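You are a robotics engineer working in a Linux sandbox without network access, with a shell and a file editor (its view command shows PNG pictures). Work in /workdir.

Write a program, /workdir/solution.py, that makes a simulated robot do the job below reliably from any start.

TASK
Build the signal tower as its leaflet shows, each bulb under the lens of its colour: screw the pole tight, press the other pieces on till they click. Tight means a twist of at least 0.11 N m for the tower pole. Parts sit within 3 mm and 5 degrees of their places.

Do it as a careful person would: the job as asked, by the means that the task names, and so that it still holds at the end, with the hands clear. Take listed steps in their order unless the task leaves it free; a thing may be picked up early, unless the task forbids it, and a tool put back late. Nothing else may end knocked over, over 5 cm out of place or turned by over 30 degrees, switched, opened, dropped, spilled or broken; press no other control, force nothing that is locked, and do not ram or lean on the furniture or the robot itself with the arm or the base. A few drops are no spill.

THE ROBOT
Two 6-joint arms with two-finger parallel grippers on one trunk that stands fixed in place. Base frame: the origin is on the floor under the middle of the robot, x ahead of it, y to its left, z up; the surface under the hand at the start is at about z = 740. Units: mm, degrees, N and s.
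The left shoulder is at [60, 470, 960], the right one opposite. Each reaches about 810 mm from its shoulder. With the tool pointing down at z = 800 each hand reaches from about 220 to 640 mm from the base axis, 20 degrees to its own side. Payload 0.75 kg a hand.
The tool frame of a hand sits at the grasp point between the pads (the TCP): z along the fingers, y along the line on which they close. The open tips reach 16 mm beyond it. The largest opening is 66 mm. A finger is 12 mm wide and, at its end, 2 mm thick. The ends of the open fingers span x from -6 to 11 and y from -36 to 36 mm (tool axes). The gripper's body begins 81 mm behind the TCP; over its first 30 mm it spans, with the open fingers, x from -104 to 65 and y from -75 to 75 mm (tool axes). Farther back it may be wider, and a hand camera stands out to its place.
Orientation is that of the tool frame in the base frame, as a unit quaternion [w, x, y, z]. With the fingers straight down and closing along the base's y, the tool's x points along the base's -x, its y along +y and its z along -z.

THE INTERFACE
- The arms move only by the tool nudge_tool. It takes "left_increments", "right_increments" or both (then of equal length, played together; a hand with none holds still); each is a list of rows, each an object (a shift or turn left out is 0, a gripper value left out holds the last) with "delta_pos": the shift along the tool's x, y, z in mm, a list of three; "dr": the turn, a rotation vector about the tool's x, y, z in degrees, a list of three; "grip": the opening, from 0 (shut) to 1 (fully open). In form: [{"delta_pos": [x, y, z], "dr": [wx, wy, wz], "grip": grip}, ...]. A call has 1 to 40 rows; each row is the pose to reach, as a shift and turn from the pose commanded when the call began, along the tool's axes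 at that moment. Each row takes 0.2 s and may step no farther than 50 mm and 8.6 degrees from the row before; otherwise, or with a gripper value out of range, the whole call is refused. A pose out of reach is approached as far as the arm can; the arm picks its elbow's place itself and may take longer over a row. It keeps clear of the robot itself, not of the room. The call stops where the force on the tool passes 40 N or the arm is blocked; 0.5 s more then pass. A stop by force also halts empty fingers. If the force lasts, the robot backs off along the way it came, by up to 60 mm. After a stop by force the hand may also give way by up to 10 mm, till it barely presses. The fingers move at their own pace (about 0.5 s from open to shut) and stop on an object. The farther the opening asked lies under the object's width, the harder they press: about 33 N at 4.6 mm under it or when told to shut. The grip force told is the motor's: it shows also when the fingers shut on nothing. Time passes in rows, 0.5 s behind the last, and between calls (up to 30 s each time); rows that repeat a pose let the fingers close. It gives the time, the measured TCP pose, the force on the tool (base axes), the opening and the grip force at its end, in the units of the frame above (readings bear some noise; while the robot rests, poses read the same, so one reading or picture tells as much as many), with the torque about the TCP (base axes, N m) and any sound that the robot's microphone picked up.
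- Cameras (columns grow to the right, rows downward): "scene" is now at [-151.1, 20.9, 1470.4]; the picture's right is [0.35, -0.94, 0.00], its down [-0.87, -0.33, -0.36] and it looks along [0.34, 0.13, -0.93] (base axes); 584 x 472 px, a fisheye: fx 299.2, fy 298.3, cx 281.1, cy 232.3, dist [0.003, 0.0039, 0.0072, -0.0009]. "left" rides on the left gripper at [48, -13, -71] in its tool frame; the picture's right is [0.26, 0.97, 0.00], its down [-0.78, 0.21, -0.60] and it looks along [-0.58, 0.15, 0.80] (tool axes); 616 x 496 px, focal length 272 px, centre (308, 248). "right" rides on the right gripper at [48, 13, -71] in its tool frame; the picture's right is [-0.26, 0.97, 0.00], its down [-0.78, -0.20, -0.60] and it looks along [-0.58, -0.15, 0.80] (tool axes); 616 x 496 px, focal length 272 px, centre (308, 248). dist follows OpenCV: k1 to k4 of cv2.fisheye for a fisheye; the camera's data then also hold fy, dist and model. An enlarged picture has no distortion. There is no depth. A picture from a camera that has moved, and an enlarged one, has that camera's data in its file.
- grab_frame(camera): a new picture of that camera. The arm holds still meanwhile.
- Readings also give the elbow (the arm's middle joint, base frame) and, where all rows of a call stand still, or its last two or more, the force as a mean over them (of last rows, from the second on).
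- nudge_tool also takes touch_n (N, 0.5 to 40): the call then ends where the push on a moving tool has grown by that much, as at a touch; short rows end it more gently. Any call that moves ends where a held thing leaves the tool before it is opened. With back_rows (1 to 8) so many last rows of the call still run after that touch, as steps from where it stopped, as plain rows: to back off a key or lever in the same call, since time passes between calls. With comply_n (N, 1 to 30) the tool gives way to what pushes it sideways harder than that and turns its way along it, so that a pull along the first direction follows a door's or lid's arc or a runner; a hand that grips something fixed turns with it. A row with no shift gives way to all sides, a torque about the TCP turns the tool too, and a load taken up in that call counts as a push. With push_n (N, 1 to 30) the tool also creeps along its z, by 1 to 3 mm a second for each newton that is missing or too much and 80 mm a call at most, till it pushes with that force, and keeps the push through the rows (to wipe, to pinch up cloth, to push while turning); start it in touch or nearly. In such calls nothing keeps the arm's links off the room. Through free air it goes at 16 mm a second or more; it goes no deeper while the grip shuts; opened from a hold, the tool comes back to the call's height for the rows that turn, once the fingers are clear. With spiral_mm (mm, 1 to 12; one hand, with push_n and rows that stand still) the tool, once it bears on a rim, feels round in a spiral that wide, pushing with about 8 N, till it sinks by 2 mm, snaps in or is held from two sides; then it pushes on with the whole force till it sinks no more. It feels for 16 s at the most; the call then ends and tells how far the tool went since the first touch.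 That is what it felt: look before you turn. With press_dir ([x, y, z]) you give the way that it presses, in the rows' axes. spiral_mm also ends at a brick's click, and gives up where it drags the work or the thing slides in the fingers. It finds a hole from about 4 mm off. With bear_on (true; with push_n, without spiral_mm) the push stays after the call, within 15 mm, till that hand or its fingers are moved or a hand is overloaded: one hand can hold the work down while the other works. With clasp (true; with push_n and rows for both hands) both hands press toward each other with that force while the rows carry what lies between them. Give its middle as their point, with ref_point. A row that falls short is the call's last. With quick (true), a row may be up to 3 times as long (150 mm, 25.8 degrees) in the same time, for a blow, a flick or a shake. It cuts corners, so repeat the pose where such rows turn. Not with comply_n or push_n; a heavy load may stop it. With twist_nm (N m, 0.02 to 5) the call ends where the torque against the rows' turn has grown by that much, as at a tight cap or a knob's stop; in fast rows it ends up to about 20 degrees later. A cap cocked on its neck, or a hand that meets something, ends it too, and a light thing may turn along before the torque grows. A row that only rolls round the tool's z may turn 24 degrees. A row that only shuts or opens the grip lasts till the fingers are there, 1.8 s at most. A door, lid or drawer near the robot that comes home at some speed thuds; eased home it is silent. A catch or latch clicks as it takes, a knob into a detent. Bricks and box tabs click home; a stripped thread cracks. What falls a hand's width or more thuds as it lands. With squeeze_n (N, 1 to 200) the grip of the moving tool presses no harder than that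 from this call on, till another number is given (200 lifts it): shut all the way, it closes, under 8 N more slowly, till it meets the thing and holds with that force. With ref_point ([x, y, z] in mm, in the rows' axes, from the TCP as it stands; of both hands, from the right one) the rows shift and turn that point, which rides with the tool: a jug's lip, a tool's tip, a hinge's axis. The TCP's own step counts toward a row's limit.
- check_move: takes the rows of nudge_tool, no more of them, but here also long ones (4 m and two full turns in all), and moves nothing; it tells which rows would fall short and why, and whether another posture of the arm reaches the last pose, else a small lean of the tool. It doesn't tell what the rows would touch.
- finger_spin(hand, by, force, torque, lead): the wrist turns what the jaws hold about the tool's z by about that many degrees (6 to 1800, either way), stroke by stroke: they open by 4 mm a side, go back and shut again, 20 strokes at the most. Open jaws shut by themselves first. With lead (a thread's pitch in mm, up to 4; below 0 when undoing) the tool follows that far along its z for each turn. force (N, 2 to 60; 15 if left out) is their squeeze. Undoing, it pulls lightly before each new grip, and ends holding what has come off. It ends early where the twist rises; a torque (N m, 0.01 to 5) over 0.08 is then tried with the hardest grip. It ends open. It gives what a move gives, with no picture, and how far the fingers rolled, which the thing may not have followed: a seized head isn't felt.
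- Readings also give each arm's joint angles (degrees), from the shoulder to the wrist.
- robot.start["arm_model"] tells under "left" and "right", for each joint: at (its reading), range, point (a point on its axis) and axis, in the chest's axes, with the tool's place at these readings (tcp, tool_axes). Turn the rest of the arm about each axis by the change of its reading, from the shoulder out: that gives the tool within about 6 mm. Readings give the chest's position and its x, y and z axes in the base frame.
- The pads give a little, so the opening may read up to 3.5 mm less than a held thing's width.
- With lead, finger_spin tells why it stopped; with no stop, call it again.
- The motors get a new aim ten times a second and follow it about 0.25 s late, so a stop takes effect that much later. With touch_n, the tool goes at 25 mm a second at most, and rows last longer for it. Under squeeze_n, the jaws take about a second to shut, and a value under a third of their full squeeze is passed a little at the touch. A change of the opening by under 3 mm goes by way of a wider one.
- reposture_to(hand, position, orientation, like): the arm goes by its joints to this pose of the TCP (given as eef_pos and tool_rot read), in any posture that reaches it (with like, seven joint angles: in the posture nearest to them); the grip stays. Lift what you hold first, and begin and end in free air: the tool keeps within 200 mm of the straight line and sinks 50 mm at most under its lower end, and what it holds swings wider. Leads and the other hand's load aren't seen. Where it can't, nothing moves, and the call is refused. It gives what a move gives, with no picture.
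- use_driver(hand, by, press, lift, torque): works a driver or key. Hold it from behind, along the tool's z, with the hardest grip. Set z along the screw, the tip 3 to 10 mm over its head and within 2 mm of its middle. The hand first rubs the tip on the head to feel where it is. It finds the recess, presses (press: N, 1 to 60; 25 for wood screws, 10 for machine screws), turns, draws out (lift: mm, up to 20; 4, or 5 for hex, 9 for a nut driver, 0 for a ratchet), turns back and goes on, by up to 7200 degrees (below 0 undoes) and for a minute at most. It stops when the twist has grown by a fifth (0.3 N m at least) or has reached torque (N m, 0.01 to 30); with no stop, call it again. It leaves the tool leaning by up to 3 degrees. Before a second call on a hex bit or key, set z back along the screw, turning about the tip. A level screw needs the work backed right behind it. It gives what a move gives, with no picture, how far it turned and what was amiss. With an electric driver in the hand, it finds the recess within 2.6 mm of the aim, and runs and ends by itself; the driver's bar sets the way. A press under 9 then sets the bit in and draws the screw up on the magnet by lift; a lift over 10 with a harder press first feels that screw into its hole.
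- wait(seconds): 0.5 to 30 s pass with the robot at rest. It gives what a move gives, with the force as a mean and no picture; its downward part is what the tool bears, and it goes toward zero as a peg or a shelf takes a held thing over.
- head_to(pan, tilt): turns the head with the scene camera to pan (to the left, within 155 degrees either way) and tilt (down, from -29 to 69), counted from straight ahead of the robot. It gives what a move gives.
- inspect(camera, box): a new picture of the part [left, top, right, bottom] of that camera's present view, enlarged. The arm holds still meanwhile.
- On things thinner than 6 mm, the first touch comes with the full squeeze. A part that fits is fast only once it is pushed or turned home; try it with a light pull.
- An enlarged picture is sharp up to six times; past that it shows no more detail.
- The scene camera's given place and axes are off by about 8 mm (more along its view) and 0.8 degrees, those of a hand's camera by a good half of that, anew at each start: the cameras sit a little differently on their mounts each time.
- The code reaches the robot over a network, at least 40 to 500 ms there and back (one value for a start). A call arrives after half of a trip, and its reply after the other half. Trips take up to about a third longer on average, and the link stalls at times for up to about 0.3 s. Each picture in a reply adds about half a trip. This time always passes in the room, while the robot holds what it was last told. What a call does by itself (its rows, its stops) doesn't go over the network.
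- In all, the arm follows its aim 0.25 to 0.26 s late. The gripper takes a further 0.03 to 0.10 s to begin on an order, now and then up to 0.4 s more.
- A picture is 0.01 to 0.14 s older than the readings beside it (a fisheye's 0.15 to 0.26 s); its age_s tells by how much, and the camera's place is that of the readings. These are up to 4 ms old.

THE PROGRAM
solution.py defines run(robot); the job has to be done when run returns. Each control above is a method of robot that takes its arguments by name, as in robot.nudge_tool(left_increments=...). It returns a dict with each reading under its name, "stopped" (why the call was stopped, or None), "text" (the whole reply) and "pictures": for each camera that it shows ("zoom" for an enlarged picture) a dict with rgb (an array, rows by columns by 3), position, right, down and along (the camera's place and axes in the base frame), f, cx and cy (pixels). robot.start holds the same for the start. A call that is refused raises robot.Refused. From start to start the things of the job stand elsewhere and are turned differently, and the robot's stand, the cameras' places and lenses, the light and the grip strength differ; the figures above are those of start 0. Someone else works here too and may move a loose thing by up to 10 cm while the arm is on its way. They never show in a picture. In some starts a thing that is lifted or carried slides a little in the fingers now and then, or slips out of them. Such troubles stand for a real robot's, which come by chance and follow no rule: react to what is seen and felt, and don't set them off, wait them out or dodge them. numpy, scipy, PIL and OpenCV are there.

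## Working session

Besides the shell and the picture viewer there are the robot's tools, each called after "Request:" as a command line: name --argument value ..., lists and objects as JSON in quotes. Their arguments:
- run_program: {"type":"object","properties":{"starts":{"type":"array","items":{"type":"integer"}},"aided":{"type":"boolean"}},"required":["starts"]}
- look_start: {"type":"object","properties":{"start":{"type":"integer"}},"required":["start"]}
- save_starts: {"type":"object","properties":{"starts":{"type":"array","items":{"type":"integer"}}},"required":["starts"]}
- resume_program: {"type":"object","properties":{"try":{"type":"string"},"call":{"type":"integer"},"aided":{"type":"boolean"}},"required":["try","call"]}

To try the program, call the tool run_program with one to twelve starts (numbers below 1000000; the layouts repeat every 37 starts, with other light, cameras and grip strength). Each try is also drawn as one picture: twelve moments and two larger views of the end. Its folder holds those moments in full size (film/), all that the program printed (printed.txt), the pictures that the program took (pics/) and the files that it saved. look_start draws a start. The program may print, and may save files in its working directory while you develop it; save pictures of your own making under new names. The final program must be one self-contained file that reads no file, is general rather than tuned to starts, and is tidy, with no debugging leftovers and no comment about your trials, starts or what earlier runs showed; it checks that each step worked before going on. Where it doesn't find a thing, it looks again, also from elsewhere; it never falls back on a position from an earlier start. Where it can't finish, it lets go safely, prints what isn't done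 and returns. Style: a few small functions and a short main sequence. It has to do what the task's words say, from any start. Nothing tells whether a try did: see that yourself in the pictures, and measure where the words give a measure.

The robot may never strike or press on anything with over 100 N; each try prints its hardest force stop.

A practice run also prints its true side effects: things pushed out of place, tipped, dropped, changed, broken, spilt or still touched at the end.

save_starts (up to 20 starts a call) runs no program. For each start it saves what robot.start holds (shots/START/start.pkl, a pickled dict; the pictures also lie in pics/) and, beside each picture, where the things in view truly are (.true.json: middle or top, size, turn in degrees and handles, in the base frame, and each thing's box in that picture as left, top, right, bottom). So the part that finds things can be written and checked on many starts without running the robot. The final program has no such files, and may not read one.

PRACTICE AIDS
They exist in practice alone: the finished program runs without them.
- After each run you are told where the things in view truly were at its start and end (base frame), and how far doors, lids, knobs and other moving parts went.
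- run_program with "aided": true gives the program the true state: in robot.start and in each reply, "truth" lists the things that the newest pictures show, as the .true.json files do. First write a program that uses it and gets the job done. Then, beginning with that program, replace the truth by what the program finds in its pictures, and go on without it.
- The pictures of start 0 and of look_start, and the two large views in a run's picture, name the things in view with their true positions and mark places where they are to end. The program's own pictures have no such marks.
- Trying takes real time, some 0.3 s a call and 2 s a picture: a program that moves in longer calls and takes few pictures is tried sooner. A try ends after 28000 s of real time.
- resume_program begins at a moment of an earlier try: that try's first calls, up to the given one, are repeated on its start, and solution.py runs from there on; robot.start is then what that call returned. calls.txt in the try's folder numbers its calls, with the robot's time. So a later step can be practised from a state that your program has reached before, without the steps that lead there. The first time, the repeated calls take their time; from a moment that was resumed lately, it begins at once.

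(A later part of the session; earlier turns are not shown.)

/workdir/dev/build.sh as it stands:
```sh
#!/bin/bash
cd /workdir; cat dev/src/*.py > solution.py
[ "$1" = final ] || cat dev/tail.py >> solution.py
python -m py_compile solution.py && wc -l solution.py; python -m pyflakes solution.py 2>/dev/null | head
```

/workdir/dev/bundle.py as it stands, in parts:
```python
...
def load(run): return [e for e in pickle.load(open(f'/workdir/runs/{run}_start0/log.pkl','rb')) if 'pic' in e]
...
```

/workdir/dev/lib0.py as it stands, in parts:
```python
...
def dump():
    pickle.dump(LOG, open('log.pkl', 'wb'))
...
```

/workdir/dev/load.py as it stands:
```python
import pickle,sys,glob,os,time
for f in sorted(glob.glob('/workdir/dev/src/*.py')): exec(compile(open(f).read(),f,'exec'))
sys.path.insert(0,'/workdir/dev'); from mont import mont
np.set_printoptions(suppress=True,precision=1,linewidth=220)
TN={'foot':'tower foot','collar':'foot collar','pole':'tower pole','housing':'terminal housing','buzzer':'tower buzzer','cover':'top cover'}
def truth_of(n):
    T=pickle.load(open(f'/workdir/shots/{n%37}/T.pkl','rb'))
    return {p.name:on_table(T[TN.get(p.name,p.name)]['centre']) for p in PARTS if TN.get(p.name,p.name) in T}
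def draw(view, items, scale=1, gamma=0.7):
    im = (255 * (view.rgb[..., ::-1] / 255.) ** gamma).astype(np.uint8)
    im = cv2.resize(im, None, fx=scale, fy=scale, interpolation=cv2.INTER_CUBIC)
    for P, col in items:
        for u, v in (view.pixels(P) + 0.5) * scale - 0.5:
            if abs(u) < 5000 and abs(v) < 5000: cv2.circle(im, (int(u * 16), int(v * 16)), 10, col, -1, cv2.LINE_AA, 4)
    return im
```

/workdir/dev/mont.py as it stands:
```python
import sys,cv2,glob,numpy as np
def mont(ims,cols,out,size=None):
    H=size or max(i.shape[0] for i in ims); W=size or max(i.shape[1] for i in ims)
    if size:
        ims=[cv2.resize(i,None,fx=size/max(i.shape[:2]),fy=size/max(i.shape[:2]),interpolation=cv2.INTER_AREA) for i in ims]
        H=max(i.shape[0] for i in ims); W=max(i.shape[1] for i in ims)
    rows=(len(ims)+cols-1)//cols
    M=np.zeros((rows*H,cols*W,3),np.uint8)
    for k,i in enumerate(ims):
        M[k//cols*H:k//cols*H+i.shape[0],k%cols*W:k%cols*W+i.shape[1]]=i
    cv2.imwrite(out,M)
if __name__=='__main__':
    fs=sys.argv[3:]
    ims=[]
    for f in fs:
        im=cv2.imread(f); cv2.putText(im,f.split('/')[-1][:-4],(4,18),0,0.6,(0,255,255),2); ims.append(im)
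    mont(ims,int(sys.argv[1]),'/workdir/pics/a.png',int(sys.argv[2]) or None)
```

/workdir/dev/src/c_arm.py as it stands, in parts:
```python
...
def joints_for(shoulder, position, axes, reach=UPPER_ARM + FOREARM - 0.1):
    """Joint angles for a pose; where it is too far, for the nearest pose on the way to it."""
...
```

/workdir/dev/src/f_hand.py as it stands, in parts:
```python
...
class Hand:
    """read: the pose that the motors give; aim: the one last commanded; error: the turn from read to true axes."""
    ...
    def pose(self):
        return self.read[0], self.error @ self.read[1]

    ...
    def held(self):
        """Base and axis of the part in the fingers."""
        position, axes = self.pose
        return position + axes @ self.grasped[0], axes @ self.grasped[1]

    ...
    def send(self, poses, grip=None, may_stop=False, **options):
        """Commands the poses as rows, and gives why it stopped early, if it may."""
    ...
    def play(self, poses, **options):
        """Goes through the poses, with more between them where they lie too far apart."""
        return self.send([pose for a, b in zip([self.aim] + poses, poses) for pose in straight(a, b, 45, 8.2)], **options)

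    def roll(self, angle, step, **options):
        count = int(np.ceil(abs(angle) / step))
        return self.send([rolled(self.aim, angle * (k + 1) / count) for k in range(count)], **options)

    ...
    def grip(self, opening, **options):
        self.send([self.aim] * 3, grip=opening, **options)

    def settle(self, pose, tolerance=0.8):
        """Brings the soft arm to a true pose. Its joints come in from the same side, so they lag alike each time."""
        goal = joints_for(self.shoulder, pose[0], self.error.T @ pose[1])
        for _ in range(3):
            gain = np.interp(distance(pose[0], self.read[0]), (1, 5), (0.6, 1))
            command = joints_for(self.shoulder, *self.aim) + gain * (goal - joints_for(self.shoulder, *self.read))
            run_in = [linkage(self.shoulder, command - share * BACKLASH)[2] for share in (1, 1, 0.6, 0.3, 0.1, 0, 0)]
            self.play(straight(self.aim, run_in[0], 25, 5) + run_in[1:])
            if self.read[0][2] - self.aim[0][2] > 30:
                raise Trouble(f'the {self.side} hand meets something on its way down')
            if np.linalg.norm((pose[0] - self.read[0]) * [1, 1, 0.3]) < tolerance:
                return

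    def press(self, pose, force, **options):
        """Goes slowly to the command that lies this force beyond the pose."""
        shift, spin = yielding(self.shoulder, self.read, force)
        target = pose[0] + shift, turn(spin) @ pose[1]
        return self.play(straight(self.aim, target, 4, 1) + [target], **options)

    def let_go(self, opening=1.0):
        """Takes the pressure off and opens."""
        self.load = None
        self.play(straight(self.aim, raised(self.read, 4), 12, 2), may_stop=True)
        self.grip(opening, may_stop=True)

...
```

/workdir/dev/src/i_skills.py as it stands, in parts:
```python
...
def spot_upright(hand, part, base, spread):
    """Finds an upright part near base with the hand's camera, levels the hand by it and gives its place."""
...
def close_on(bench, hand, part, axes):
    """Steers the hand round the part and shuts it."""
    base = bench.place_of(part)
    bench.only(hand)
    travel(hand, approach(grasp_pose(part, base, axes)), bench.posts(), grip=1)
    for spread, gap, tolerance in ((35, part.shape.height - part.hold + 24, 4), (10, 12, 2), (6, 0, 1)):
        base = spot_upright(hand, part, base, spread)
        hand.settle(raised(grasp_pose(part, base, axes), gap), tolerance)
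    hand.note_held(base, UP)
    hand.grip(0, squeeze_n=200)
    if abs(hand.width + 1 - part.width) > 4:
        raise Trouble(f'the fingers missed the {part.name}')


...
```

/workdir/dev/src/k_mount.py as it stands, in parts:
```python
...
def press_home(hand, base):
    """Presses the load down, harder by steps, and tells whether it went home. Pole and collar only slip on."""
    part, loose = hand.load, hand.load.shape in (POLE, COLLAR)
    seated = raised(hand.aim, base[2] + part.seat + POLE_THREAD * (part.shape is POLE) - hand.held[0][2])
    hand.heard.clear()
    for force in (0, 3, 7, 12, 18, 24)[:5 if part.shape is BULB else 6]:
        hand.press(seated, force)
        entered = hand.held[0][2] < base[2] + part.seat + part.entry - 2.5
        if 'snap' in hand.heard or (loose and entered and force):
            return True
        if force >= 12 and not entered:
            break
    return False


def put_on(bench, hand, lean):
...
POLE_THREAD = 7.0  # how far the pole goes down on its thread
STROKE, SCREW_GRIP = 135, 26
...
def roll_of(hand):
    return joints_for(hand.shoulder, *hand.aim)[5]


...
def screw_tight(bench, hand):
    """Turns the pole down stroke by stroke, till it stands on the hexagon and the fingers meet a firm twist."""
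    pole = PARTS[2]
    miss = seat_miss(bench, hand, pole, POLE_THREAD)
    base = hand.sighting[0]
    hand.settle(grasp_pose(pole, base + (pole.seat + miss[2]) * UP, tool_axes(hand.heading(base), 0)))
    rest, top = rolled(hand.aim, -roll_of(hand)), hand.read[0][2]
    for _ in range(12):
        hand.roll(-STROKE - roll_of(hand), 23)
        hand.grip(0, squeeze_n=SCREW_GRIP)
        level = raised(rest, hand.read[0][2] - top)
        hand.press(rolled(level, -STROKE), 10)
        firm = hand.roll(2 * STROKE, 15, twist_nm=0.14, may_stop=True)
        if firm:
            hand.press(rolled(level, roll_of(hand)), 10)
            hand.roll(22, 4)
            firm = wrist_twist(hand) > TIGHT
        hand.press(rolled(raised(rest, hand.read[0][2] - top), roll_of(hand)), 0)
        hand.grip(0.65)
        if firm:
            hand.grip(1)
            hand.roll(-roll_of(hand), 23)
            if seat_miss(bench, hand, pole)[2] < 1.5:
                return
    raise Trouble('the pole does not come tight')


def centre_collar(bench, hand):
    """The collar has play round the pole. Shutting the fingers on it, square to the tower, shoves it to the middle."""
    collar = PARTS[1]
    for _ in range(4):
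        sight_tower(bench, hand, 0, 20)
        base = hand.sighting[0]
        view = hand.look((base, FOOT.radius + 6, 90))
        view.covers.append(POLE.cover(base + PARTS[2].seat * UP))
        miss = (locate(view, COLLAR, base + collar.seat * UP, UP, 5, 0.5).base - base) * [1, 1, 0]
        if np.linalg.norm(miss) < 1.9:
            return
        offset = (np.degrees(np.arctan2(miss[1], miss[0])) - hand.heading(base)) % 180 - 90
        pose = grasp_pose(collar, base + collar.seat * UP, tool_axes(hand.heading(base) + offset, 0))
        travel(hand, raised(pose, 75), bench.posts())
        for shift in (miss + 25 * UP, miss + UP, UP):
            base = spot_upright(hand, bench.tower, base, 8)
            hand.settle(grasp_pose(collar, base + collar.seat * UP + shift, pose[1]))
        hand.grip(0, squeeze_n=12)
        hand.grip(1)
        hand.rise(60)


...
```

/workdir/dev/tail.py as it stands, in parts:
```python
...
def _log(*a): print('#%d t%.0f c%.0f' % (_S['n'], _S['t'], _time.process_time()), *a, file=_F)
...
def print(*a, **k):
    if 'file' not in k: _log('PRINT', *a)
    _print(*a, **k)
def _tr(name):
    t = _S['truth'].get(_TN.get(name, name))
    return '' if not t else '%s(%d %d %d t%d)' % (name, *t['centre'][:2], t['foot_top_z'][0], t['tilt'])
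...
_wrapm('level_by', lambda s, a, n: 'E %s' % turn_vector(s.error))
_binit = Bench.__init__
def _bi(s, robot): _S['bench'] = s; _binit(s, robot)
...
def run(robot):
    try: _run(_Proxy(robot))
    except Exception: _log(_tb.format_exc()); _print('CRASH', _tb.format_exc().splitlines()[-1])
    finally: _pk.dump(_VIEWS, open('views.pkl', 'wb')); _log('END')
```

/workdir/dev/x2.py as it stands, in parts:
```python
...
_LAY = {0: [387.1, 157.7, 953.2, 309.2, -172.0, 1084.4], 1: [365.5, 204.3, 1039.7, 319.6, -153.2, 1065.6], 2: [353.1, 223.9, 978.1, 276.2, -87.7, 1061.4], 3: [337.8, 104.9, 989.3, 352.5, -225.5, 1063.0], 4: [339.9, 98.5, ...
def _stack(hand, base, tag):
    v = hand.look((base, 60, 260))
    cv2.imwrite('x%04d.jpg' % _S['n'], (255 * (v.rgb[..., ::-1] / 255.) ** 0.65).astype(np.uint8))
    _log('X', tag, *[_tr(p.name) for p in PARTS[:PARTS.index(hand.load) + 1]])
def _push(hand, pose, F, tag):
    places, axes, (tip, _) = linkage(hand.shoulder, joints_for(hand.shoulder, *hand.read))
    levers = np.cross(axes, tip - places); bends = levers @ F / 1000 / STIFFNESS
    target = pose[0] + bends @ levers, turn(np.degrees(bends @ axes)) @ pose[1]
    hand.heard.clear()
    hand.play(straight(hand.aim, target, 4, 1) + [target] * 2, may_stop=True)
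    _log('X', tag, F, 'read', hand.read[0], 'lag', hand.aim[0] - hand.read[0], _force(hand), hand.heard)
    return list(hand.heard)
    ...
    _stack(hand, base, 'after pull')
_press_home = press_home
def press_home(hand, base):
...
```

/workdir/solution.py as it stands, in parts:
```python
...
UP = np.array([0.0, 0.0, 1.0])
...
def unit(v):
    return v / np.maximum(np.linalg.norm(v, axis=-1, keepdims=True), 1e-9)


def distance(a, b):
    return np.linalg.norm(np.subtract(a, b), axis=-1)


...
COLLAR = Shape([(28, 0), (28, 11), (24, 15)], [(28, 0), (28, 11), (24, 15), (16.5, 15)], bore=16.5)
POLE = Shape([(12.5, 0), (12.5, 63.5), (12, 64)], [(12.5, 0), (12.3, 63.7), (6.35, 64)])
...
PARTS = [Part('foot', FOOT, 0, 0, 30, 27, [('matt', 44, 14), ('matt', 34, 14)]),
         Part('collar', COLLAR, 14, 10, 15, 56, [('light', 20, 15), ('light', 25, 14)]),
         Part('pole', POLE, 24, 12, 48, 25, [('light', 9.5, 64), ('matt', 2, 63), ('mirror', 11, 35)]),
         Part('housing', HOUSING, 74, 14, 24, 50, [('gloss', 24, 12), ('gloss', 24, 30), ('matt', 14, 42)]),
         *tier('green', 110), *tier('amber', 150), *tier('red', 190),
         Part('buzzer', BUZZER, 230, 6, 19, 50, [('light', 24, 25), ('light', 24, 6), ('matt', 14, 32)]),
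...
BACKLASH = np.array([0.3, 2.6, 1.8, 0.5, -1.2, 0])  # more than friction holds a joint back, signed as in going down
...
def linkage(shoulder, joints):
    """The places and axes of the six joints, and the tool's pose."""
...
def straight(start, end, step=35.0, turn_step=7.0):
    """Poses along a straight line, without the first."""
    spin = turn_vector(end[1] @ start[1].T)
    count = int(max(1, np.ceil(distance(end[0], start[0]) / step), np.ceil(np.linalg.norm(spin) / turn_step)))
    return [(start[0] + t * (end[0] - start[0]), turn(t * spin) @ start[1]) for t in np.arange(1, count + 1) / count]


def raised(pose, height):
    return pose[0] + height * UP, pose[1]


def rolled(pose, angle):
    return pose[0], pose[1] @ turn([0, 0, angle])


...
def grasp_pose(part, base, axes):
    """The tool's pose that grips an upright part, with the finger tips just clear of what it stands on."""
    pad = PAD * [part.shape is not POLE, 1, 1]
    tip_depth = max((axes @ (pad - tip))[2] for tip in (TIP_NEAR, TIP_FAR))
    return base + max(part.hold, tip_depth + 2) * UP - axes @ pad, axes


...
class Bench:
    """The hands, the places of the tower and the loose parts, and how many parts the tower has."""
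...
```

```bash
cd /workdir; for s in 0 6; do sed -n '/SCREW_TIGHT/,/CENTRE_COLLAR\|RECOVER/p' runs/025_start$s/log.txt | grep -v "DRIFT\|level_by\|roll [rl] -\|fit " | sed 's/ c[0-9]* / /; s/held \[[^]]*\]//; s/stopped in.*torque grew.*/twist stop/' | cut -c1-120 | tail -42; echo; done
```

```text
#104 t197 SCREW_TIGHT  right
#105 t197 SEAT_MISS  right pole 7.0 -> [ 0.9 -0.1  6.4] pole(390 -14 771 t0) foot(390 -13 740 t0)
#108 t205    settle r n3 miss [-0.2 -0.1 -0.6] lag [-3.9 -1.3 -7.3]
#110 t209    grip r 0 w 24.0 gf 25.7 read [387.  -20.  823.9]
#111 t211    press r 10N read [387.2 -19.3 823.6]  F [-4.7 -6.1 15. ] T [0.13, -0.37, -0.02]
#112 t216    roll r 270 -> 135 lag 0.8 read [390.8 -23.6 821.2] F [ 8.3  6.7 18.2] T [-0.28, 0.07, 0.11]
#113 t218    press r 0N read [390.7 -23.5 821.2]  F [-0.8 -4.9  8.3] T [-0.22, -0.1, 0.06]
#114 t220    grip r 0.65 w 42.6 gf 0.1 read [386.4 -20.8 818.1]
#116 t224    grip r 0 w 23.7 gf 25.5 read [386.2 -21.  817. ]
#117 t226    press r 10N read [386.5 -20.6 816.1]  F [ 6.2  7.7 19.1] T [-0.38, 0.07, 0.0]
#118 t233    roll r 270 -> 135 lag 0.4 read [390.5 -24.1 813.1] F [ 0.7 -3.1 14.6] T [0.17, -0.31, 0.05]
#119 t235    press r 0N read [390.4 -24.1 813.1]  F [ -5.9 -10.8   8.5] T [-0.1, -0.17, 0.05]
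#120 t236    grip r 0.65 w 43.0 gf 0.1 read [387.3 -20.9 809.8]
#122 t241    grip r 0 w 23.4 gf 25.9 read [386.6 -21.  808.8]
#123 t243    press r 10N read [386.8 -20.8 808.6]  F [-2.9 -3.9 17.5] T [-0.32, 0.08, 0.04]
#124 t250    roll r 270 -> 135 lag 0.5 read [390.7 -24.4 806.5] F [-2.5 -5.2 16.8] T [0.21, -0.23, 0.09]
#125 t251    press r 0N read [390.5 -24.4 806.5]  F [ -9.7 -16.4   8.5] T [0.2, -0.16, -0.09]
#126 t253    grip r 0.65 w 42.5 gf 0.0 read [387.6 -22.3 803.1]
#128 t257    grip r 0 w 23.9 gf 26.0 read [386.4 -21.3 800.1]
#129 t259    press r 10N read [386.7 -21.4 799. ]  F [-1.9 -3.6 16.2] T [-0.19, -0.08, -0.02]
#130 t266    roll r 270 -> 135 lag 0.1 read [390.5 -24.1 795.3] F [ 6.5  3.1 15.4] T [-0.27, 0.14, 0.08]
#131 t268    press r 0N read [390.4 -24.  795. ]  F [ 4.4  2.  11.1] T [-0.34, 0.28, 0.02]
#132 t269    grip r 0.65 w 42.8 gf 0.2 read [388.2 -20.8 794. ]
#134 t274    grip r 0 w 23.9 gf 25.3 read [386.5 -21.2 791.5]
#135 t276    press r 10N read [387.  -21.2 789.5]  F [ 4.9  5.3 14.6] T [-0.34, 0.03, 0.03]
#136 t282    roll r 270 -> 135 lag 0.8 read [390.4 -22.9 787.3] F [ -7.3 -11.   11.6] T [0.23, -0.41, 0.04]
#137 t283    press r 0N read [390.4 -22.9 787.3]  F [ 1.5 -0.7  7.6] T [-0.23, -0.12, 0.02]
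#138 t290    grip r 0.65 w 27.1 gf 0.0 read [390.3 -21.9 787.1]
#140 t294    grip r 0 w 24.1 gf 25.4 read [389.6 -20.8 786.5]
#141 t296    press r 10N read [389.3 -21.  785.9]  F [ -7.9 -11.3  14.6] T [0.21, -0.32, -0.05]
#142 t299    !! twist stop
#142 t299    roll r 270 -> -18 lag 0.0 read [390.  -21.5 784.2] F [-7.9 -9.1 -1.3] T [0.23, -0.21, -0.2]
#143 t301    press r 10N read [390.  -21.7 784.1]  F [ 8.3  9.  13.5] T [-0.17, 0.19, -0.2]
#144 t303    roll r 22 -> 4 lag 3.7 read [389.6 -22.  784.1] F [ 3.2  0.3 13.1] T [0.17, -0.14, 0.59]
#145 t305    press r 0N read [389.2 -22.  784.2]  F [10.2  9.4  8.3] T [-0.3, 0.41, 0.32]
#146 t311    grip r 0.65 w 24.3 gf 0.0 read [389.3 -21.7 784.3]
#147 t317    grip r 1 w 24.8 gf 0.1 read [389.3 -21.5 784.4]
#149 t318 SEAT_MISS  right pole -> [0.8 0.3 0.5] pole(389 -15 764 t0) foot(389 -15 740 t0)
#150 t318 SEAT_MISS  right pole -> [0.9 0.3 0.6] pole(389 -15 764 t0) foot(389 -15 740 t0)
#151 t324 CENTRE_COLLAR  right

#154 t356    press r 10N read [367.1 -17.9 771.7]  F [ 1.6  1.6 11. ] T [0.09, 0.16, -0.06]
#155 t358    roll r 22 -> -111 lag 2.5 read [366.  -17.6 771.9] F [ 2.9  3.7 13.4] T [0.26, 0.0, 0.43]
#156 t360    press r 0N read [365.9 -17.8 772. ]  F [-2.5 -5.9  2.8] T [0.27, -0.31, 0.09]
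#157 t361    grip r 0.65 w 54.6 gf 24.6 read [365.9 -17.8 772. ]
#158 t363    grip r 1 w 65.8 gf 0.1 read [365.8 -18.  772.1]
#159 t365    roll r 111 -> 0 lag 1.5 read [365.6 -17.5 772. ] F [ -8.2 -12.1   4.2] T [0.22, -0.32, 0.09]
#160 t365 SEAT_MISS  right pole -> [ 0.  -0.1  2.1] pole(370 -23 766 t0) foot(370 -23 740 t0)
#162 t370    grip r 0 w 54.6 gf 24.9 read [367.6 -17.9 771.8]
#163 t372    press r 10N read [367.6 -17.9 771.6]  F [ 7.3 10.5 13.8] T [-0.13, 0.0, -0.09]
#164 t374    !! twist stop
#164 t374    roll r 270 -> -131 lag 0.0 read [367.9 -18.3 771.8] F [2.4 5.1 2.1] T [-0.41, 0.17, 0.0]
#165 t376    press r 10N read [367.7 -18.4 771.6]  F [-2.4 -2.2 12.8] T [0.07, -0.26, -0.11]
#166 t378    roll r 22 -> -109 lag 2.2 read [366.2 -17.6 771.9] F [ 2.9  4.7 15.3] T [-0.02, -0.1, 0.37]
#167 t380    press r 0N read [366.1 -17.7 772.1]  F [ -9.9 -14.1   4.4] T [0.27, -0.24, 0.02]
#168 t382    grip r 0.65 w 54.5 gf 24.2 read [366.2 -17.7 772.1]
#169 t383    grip r 1 w 65.7 gf 0.0 read [366.3 -18.3 772.3]
#170 t385    roll r 110 -> -0 lag 1.6 read [366.9 -16.5 771.8] F [2.3 3.5 4.2] T [-0.14, -0.1, 0.13]
#171 t385 SEAT_MISS  right pole -> [ 0.  -0.   4.1] pole(371 -22 766 t0) foot(371 -22 740 t0)
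#173 t391    grip r 0 w 53.2 gf 25.2 read [370.  -19.1 771.9]
#174 t393    press r 10N read [370.  -19.  771.7]  F [ 0.9 -1.7 12.9] T [0.41, -0.19, -0.01]
#175 t394    !! twist stop
#175 t394    roll r 270 -> -130 lag 0.0 read [369.6 -18.3 772.1] F [ 7.2 10.6  1.5] T [-0.42, 0.23, -0.04]
#176 t396    press r 10N read [369.5 -18.4 771.9]  F [ 9.7 13.2 14. ] T [-0.56, 0.22, 0.03]
#177 t398    roll r 22 -> -109 lag 1.4 read [368.7 -18.8 771.9] F [ 8.3 11.5 13.6] T [0.05, 0.12, 0.28]
#178 t400    press r 0N read [368.7 -19.2 772. ]  F [-4.6 -8.4  2.8] T [0.24, -0.27, 0.06]
#179 t402    grip r 0.65 w 53.2 gf 25.0 read [368.7 -19.2 772. ]
#180 t404    grip r 1 w 65.5 gf 0.1 read [368.3 -20.1 772.2]
#181 t406    roll r 109 -> -0 lag 0.7 read [365.5 -17.9 772.2] F [-1.4 -1.1  3. ] T [-0.03, 0.11, -0.01]
#182 t406 SEAT_MISS  right pole -> [ 0.1 -0.1  2.1] pole(371 -21 766 t0) foot(371 -21 740 t0)
#184 t411    grip r 0 w 53.9 gf 25.7 read [368.3 -19.3 772. ]
#185 t413    press r 10N read [368.3 -19.2 771.8]  F [-6.3 -9.8 12.9] T [0.45, -0.37, -0.09]
#186 t415    !! twist stop
#186 t415    roll r 270 -> -100 lag 0.0 read [367.3 -17.  772.1] F [ 7.3 11.   2.1] T [-0.39, 0.25, -0.07]
#187 t418    press r 10N read [367.2 -17.2 771.9]  F [-0.7  0.5 12. ] T [0.09, -0.29, 0.02]
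#188 t420    roll r 22 -> -78 lag 2.3 read [366.9 -17.3 771.8] F [ 7.8 11.1 15.5] T [-0.17, 0.08, 0.42]
#189 t422    press r 0N read [366.9 -17.9 772. ]  F [-3.5 -7.   4. ] T [0.2, -0.23, 0.07]
#190 t423    grip r 0.65 w 53.8 gf 24.6 read [366.9 -17.9 772. ]
#191 t425    grip r 1 w 65.6 gf 0.1 read [366.5 -17.9 772.1]
#192 t426    roll r 78 -> -0 lag 1.4 read [366.6 -15.6 771.9] F [1.7 3.1 3.6] T [0.04, -0.21, 0.16]
#193 t426 SEAT_MISS  right pole -> [0.2 0.  2.1] pole(371 -21 766 t0) foot(371 -21 740 t0)
#193 t426 PRINT Trouble: the pole does not come tight
#193 t426 RECOVER 
```

```bash
cd /workdir; sed -n '/MOUNT  green lens/,$p' runs/025_start5/log.txt | grep -v "DRIFT" | sed 's/ c[0-9]* / /' | cut -c1-150 | head -24; n=$(grep -m1 -A12 "MOUNT  green lens" runs/025_start5/log.txt | grep -o "^#[0-9]* .*fit lens" | grep -o "^#[0-9]*" | tr -d '#'); echo $n; python dev/mont.py 3 420 $(for k in $n; do printf "runs/025_start5/fit%04d.jpg " $k; done)
```

```text
#235 t470 MOUNT  green lens
#235 t470 SIGHT_TOWER  left 16 30
#238 t482    fit tower sc 0.64 moved [-0.8 -3.3  2.3] tilt 0.3 base [317.3  24.1 742.3] foot(320 27 740 t0)
#238 t482    level_by l E [ 2.2 -1.  -0. ]
#238 t482 PICK  left green lens R
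#240 t488    fit lens sc 0.62 moved [-4.7 -4.8 -0.3] tilt 0.6 base [291.3 145.7 739.7] green lens(298 148 740 t0)
#240 t488    level_by l E [ 2.1 -1.6 -0. ]
#241 t492    settle l n1 miss [-0.1  0.3  0.2] lag [-1.5  3.  -5.9]
#242 t492    fit lens sc 0.66 moved [ 0.3  0.2 -0.2] tilt 0.1 base [292.8 145.9 739.4] green lens(298 148 740 t0)
#242 t492    level_by l E [ 2.1 -1.5 -0. ]
#244 t498    !! stopped in row 7 (left hand): the force on the tool passed its limit at 54 N (the readings are from after the stop); the commanded pos
#244 t498 PRINT Trouble: the left arm was stopped: stopped in row 7 (left hand): the force on the tool passed its limit at 54 N (the readings are from
#244 t498 RECOVER 
#249 t504 found {'foot': array([326.,  27.]), 'cover': array([528., 162.]), 'amber lens': array([ 456., -214.]), 'buzzer': array([ 461., -128.]), 'amb
#249 t504 MOUNT  green lens
#249 t504 SIGHT_TOWER  left 16 30
#251 t516    fit tower sc 0.63 moved [-3.  -1.5  2.1] tilt 0.1 base [317.3  25.3 742.1] foot(320 27 740 t0)
#251 t516    level_by l E [ 2.2 -1.  -0. ]
#251 t516 PICK  left green lens R
#253 t523    fit lens sc 0.62 moved [-4.  -5.1 -0.2] tilt 0.6 base [290.8 149.6 739.8] green lens(297 152 740 t0)
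#253 t523    level_by l E [ 2.2 -1.5 -0. ]
#254 t526    settle l n1 miss [0.8 1.1 1.2] lag [-0.7  2.8 -5.1]
#255 t526    fit lens sc 0.65 moved [ 0.2  0.3 -0.4] tilt 0.1 base [292.1 150.1 739.3] green lens(297 152 740 t0)
#255 t526    level_by l E [ 2.1 -1.5 -0. ]
240 242
```

View /workdir/pics/a.png

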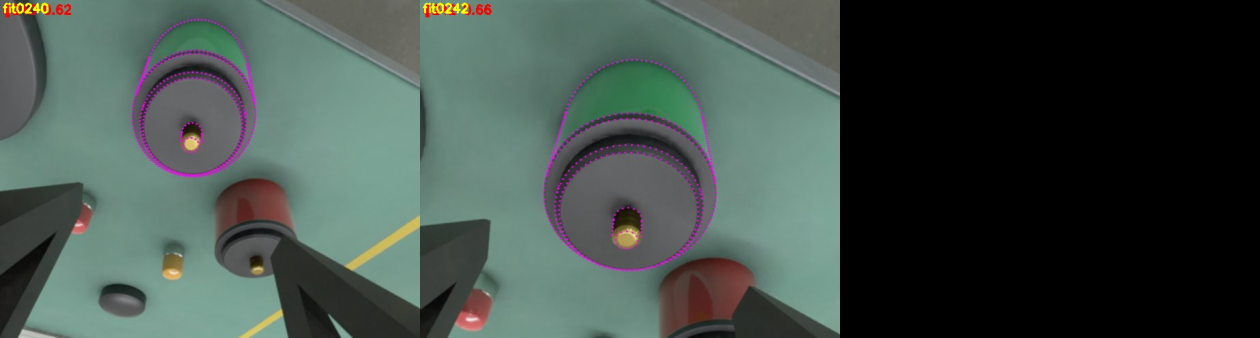

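```bash
cd /workdir; ls runs/025_start5/film; grep -n "^24[1-5]\b" runs/025_start5/calls.txt | cut -c1-400; head -3 runs/025_start5/calls.txt | cut -c1-300; python - <<'E'
import pickle,sys
sys.argv=['x']; exec(open('/workdir/dev/load.py').read())
V=pickle.load(open('/workdir/runs/025_start5/views.pkl','rb'))
for v in V:
    if v['n'] in (240,242): print(v['n'], v['pose'][0], v['pose'][1].round(2).tolist(), joints_for(np.array([60,470,960.]),*v['pose']))
E
```

```text
00_0s.png
01_37s.png
02_63s.png
03_89s.png
04_119s.png
05_153s.png
06_195s.png
07_256s.png
08_321s.png
09_402s.png
10_503s.png
11_608s.png
241:241 492.1 s nudge_tool
242:242 492.4 s inspect
243:243 495.5 s nudge_tool
244:244 497.6 s nudge_tool
245:245 502.6 s nudge_tool
1 2.7 s nudge_tool
2 7.7 s nudge_tool
3 9.3 s head_to
240 [298.4 148.3 846.2] [[-0.95, -0.11, 0.28], [-0.11, 0.99, 0.02], [-0.28, -0.01, -0.96]] [-60.9 -62.  101.8  21.4  45.3 -81.9]
242 [293.5 145.3 822.6] [[-0.95, -0.12, 0.28], [-0.11, 0.99, 0.03], [-0.28, 0.0, -0.96]] [-61.8 -58.7 102.3  22.7  42.6 -84.8]
```

```bash
cd /workdir; python - <<'E'
def sub(path, old, new, count=1):
    s=open(path).read(); assert s.count(old)>=1, (path, old[:50]); open(path,'w').write(s.replace(old,new,count))
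f='dev/src/f_hand.py'
sub(f,'''    def settle(self, pose, tolerance=0.8):
        """Brings the soft arm to a true pose. Its joints come in from the same side, so they lag alike each time."""''','''    def settle(self, pose, tolerance=0.8, run_in=True):
        """Brings the soft arm to a true pose. The run-in, a small swing from above, makes its joints lag alike each time."""''')
sub(f,'''            run_in = [linkage(self.shoulder, command - share * BACKLASH)[2] for share in (1, 1, 0.6, 0.3, 0.1, 0, 0)]
            self.play(straight(self.aim, run_in[0], 25, 5) + run_in[1:])
''','''            shares = (1, 1, 0.6, 0.3, 0.1, 0, 0) if run_in else (0, 0)
            path = [linkage(self.shoulder, command - share * BACKLASH)[2] for share in shares]
            self.play(straight(self.aim, path[0], 25 if run_in else 6, 5) + path[1:])
''')
i='dev/src/i_skills.py'
sub(i,'''    for spread, gap, tolerance in ((35, part.shape.height - part.hold + 24, 4), (10, 12, 2), (6, 0, 1)):
        base = spot_upright(hand, part, base, spread)
        hand.settle(raised(grasp_pose(part, base, axes), gap), tolerance)
''','''    clear = part.shape.height - part.hold + 24
    for spread, gap, tolerance in ((35, clear + 6, 2.5), (10, clear - 10, 2.5), (6, 10, 3), (6, 0, 2)):
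        base = spot_upright(hand, part, base, spread)
        hand.settle(raised(grasp_pose(part, base, axes), gap), tolerance, run_in=gap > clear)
''')
k='dev/src/k_mount.py'
sub(k,'''    rest, top = rolled(hand.aim, -roll_of(hand)), hand.read[0][2]
    for _ in range(12):
        hand.roll(-STROKE - roll_of(hand), 23)
        hand.grip(0, squeeze_n=SCREW_GRIP)
        level = raised(rest, hand.read[0][2] - top)
''','''    rest = rolled(hand.aim, -roll_of(hand))
    for stroke in range(12):
        level = raised(rest, -min(stroke, miss[2], POLE_THREAD))
        hand.roll(-STROKE - roll_of(hand), 23)
        hand.grip(0, squeeze_n=SCREW_GRIP)
''')
sub(k,"hand.press(rolled(raised(rest, hand.read[0][2] - top), roll_of(hand)), 0)","hand.press(rolled(level, roll_of(hand)), 0)")
sub(k,'''        for shift in (miss + 25 * UP, miss + UP, UP):
            base = spot_upright(hand, bench.tower, base, 8)
            hand.settle(grasp_pose(collar, base + collar.seat * UP + shift, pose[1]))
''','''        for shift in (miss + 22 * UP, miss + 13 * UP, miss + 5 * UP, 2 * UP):
            base = spot_upright(hand, bench.tower, base, 8)
            hand.settle(grasp_pose(collar, base + collar.seat * UP + shift, pose[1]), 1.1, run_in=shift[2] > 20)
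''')
sub(k,'''        if force >= 12 and not entered:
            break
    return False
''','''        if force >= 12 and not entered:
            break
    hand.press(seated, 0)
    return 'snap' in hand.heard
''')
t='dev/tail.py'
sub(t,"_binit = Bench.__init__",'''_MOVES = []
_send = Hand.send
def _sendlog(s, poses, *a, **k):
    import sys as _sys
    before = s.aim, s.read; t0 = _S['t']
    try: return _send(s, poses, *a, **k)
    finally:
        f = _sys._getframe(1); chain = []
        while f and len(chain) < 7: chain.append(f.f_code.co_name); f = f.f_back
        _MOVES.append(dict(n=_S['n'], t0=t0, t=_S['t'], side=s.side, before=before, poses=poses, aim=s.aim, read=s.read, load=s.load and s.load.name, chain=chain, F=_S.get('reply', {}).get(s.side + '_wrist_force')))
Hand.send = _sendlog
_binit = Bench.__init__''')
sub(t,"finally: _pk.dump(_VIEWS, open('views.pkl', 'wb'));","finally: _pk.dump(_VIEWS, open('views.pkl', 'wb')); _pk.dump(_MOVES, open('moves.pkl', 'wb'));")
s=open('dev/x2.py').read()
head=s[:s.index('_press_home = press_home')]
head=head.replace("_log('X', tag, *[_tr(p.name) for p in PARTS[:PARTS.index(hand.load) + 1]])","_log('X', tag, *[_tr(n) for n in dict.fromkeys(['foot', 'housing', _S['part']])])")
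body='''
def _side(hand, base, seated):
    way = np.cross(UP, unit((base - hand.shoulder) * [1, 1, 0])); p0 = hand.read[0]
    for f in (1, 2, 3, 4, 5, 6, 7, 8, 10, 12):
        h = _push(hand, seated, f * way - 2 * UP, 'side')
        _stack(hand, base, 'side')
        if h or distance(p0, hand.read[0]) > 8: break
    _push(hand, seated, -0.7 * way - 2 * UP, 'back')
    _push(hand, seated, -2 * UP, 'back')
    _stack(hand, base, 'back')
def _rearm(hand, base, seated, lifts):
    z = hand.read[0][2]
    for lift in lifts:
        f = 0
        while lift and hand.read[0][2] < z + lift - 1 and f < 26:
            f += 2 + 0.4 * max(0, z + lift - hand.read[0][2] - 3) * (f > 0)
            _push(hand, seated, f * UP, 'lift')
        _stack(hand, base, 'lifted %d' % lift)
        for f in (0, 4, 9, 16, 24)[:5 if not lift else 4]:
            h = _push(hand, seated, -f * UP, 'again')
            if 'snap' in h: break
        _stack(hand, base, 'after again')
        if 'snap' in h: return
_press_home = press_home
def press_home(hand, base):
    part, mode = hand.load, _S['mode']
    seated = raised(hand.aim, base[2] + part.seat - hand.held[0][2])
    if part.shape in (POLE, COLLAR): return _press_home(hand, base)
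    if mode == 3:
        hand.grip(0, squeeze_n=8)
        return _press_home(hand, base)
    if mode == 0:
        hand.heard.clear()
        for gap in (6, 5, 4, 3, 2, 1, 0, -2):
            hand.press(raised(seated, gap), 0)
            if hand.held[0][2] < base[2] + part.seat + min(4.5, part.entry - 2): break
        _stack(hand, base, 'before drop')
        hand.grip((part.width + 10) / 66); hand.send([hand.aim] * 3)
        _stack(hand, base, 'dropped')
        for squeeze in (2, 4, 6, 9, 14, 22, 33):
            if 'snap' in hand.heard: return True
            hand.grip(0, squeeze_n=squeeze)
            z = hand.read[0][2]; rest = hand.aim
            for f in (3, 6, 9, 13, 18):
                hand.press(rest, f)
                if 'snap' in hand.heard or hand.read[0][2] < z - 2.5: break
            _stack(hand, base, 'squeeze %d' % squeeze)
            hand.press(raised(rest, hand.read[0][2] - z), 0)
        return 'snap' in hand.heard
    ok = _press_home(hand, base)
    if ok and part.name in (('green lens', 'amber lens') if mode == 1 else ('green bulb',)):
        if 'pop' not in hand.heard: _side(hand, base, seated)
        if mode == 1: _rearm(hand, base, seated, (0, 4, 7, 10, 13, 17))
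        else:
            h = PARTS[3]; axes = hand.pose[1]
            hand.let_go()
            for gap in (25, 12, 0):
                hand.settle(raised(grasp_pose(h, base + h.seat * UP, axes), gap), 1.5, run_in=False)
            seated = hand.aim
            hand.grip(0, squeeze_n=200); hand.load = part
            _rearm(hand, base, seated, (0, 4, 7, 10, 13, 17))
    return ok
_run2 = run
def run(robot):
    k = min(_LAY, key=lambda n: distance(_LAY[n], list(robot.start['left_eef_pos']) + list(robot.start['right_eef_pos'])))
    _S['mode'] = {0: 0, 2: 0, 7: 0, 4: 1, 5: 1, 1: 2, 3: 2}.get(k, 3)
    _log('layout', k, 'mode', _S['mode'])
    _run2(robot)
'''
open('dev/x3.py','w').write(head+body)
E
dev/build.sh; cat dev/x3.py >> solution.py; python -m py_compile solution.py; grep -v "DRIFT\|level_by" runs/025_start9/log.txt | grep -B3 "PRINT" | cut -c1-200 | head -20; grep "^#[0-9]* t[0-9]* c[0-9]* [A-Z]" runs/025_start9/log.txt | cut -c1-100 | sed -n 1,50p
```

```text
1401 solution.py
#344 t638 c80    settle l n3 miss [-1.   0.5 -4.3] lag [ 1.9 -0.9 22.6]
#345 t638 c81    fit housing sc 0.50 moved [ 0.6 -0.5 -0.5] tilt 2.5 base [380.2 -10.7 850.7] housing(383 -7 851 t1)
#345 t638 c82    fit tower sc 0.16 moved [ 2.2 -4.1  4.6] tilt 0.0 base [380.1 -12.8 751.5] foot(383 -8 775 t1)
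#345 t638 c82 PRINT Trouble: the housing and the tower are not seen as they should be
--
#346 t641 c82 PUT_BACK  left
#346 t641 c82 SET_DOWN  left [421.5 134.4 740. ] R
#347 t642 c82    !! stopped in row 4 (left hand): the force on the tool passed its limit at 40 N (the readings are from after the stop); the commanded pose is now the measured one ['heard: pop', 'stop
#347 t642 c82 PRINT Not mounted: housing, green bulb, green lens, amber bulb, amber lens, red bulb, red lens, buzzer, cover
#6 t9 c6 SIGHT_TOWER  right 24 45
#8 t20 c7 CHOOSE_SITE  -> [381.5 -17.6 740. ]  foot(530 -75 740 t0)
#8 t20 c7 MOVE_ASIDE  pole
#8 t20 c7 PICK  right pole R
#18 t35 c10 SET_DOWN  right [ 421.5 -153.6  740. ] R
#30 t53 c11 MOVE_ASIDE  amber bulb
#30 t53 c13 PICK  right amber bulb R
#42 t73 c15 SET_DOWN  right [ 373.5 -185.6  740. ] R
#53 t90 c17 DRAG_FOOT  right lean 12 cost 0.6
#72 t122 c19 SIGHT_TOWER  right 12 35
#74 t124 c25 MOUNT  collar
#74 t124 c25 SIGHT_TOWER  left 8 30
#77 t141 c26 PICK  left collar R
#89 t161 c29 PUT_ON  left 8
#115 t212 c36 PRESS_HOME left [376.4  -9.3 739. ] -> True collar(380 -8 766 t0) foot(379 -7 740 t0)
#118 t214 c37 SEAT_MISS  left collar -> [-1.1  3.3  0.4] collar(378 -3 754 t0) foot(379 -7 740 t0)
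#119 t217 c37 MOUNT  pole
#119 t217 c37 SIGHT_TOWER  right 0 30
#122 t229 c38 PICK  right pole R
#133 t244 c41 PUT_ON  right 0
#156 t286 c46 PRESS_HOME right [381.5 -15.9 741.3] -> True pole(376 -9 777 t0) foot(379 -7 740 t0)
#158 t288 c47 SCREW_TIGHT  right
#159 t288 c48 SEAT_MISS  right pole 7.0 -> [0.4 0.1 7.2] pole(378 -7 771 t0) foot(378 -7 740 t0)
#205 t381 c49 SEAT_MISS  right pole -> [-0.1 -0.3  1.8] pole(378 -9 766 t0) foot(378 -9 740 t0)
#222 t418 c50 SEAT_MISS  right pole -> [0.5 0.2 1.1] pole(378 -9 766 t0) foot(378 -9 740 t0)
#223 t418 c51 SEAT_MISS  right pole -> [0.5 0.2 2.8] pole(378 -9 766 t0) foot(378 -9 740 t0)
#224 t422 c51 CENTRE_COLLAR  right
#224 t422 c51 SIGHT_TOWER  right 0 20
#243 t454 c55 SIGHT_TOWER  right 0 20
#261 t484 c58 SIGHT_TOWER  right 0 20
#279 t514 c62 SIGHT_TOWER  right 0 20
#296 t544 c66 MOUNT  housing
#296 t544 c67 SIGHT_TOWER  left 8 30
#299 t557 c68 PICK  left housing R
#311 t576 c71 PUT_ON  left 8
#339 t627 c79 PRESS_HOME left [379.6 -14.6 739.7] -> False housing(381 -12 831 t2) foot(378 -9 740 t
#345 t638 c82 PRINT Trouble: the housing and the tower are not seen as they should be
#345 t638 c82 RECOVER 
#346 t641 c82 PUT_BACK  left
#346 t641 c82 SET_DOWN  left [421.5 134.4 740. ] R
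#347 t642 c82 PRINT Not mounted: housing, green bulb, green lens, amber bulb, amber lens, red bulb, 
#348 t648 c82 END
```

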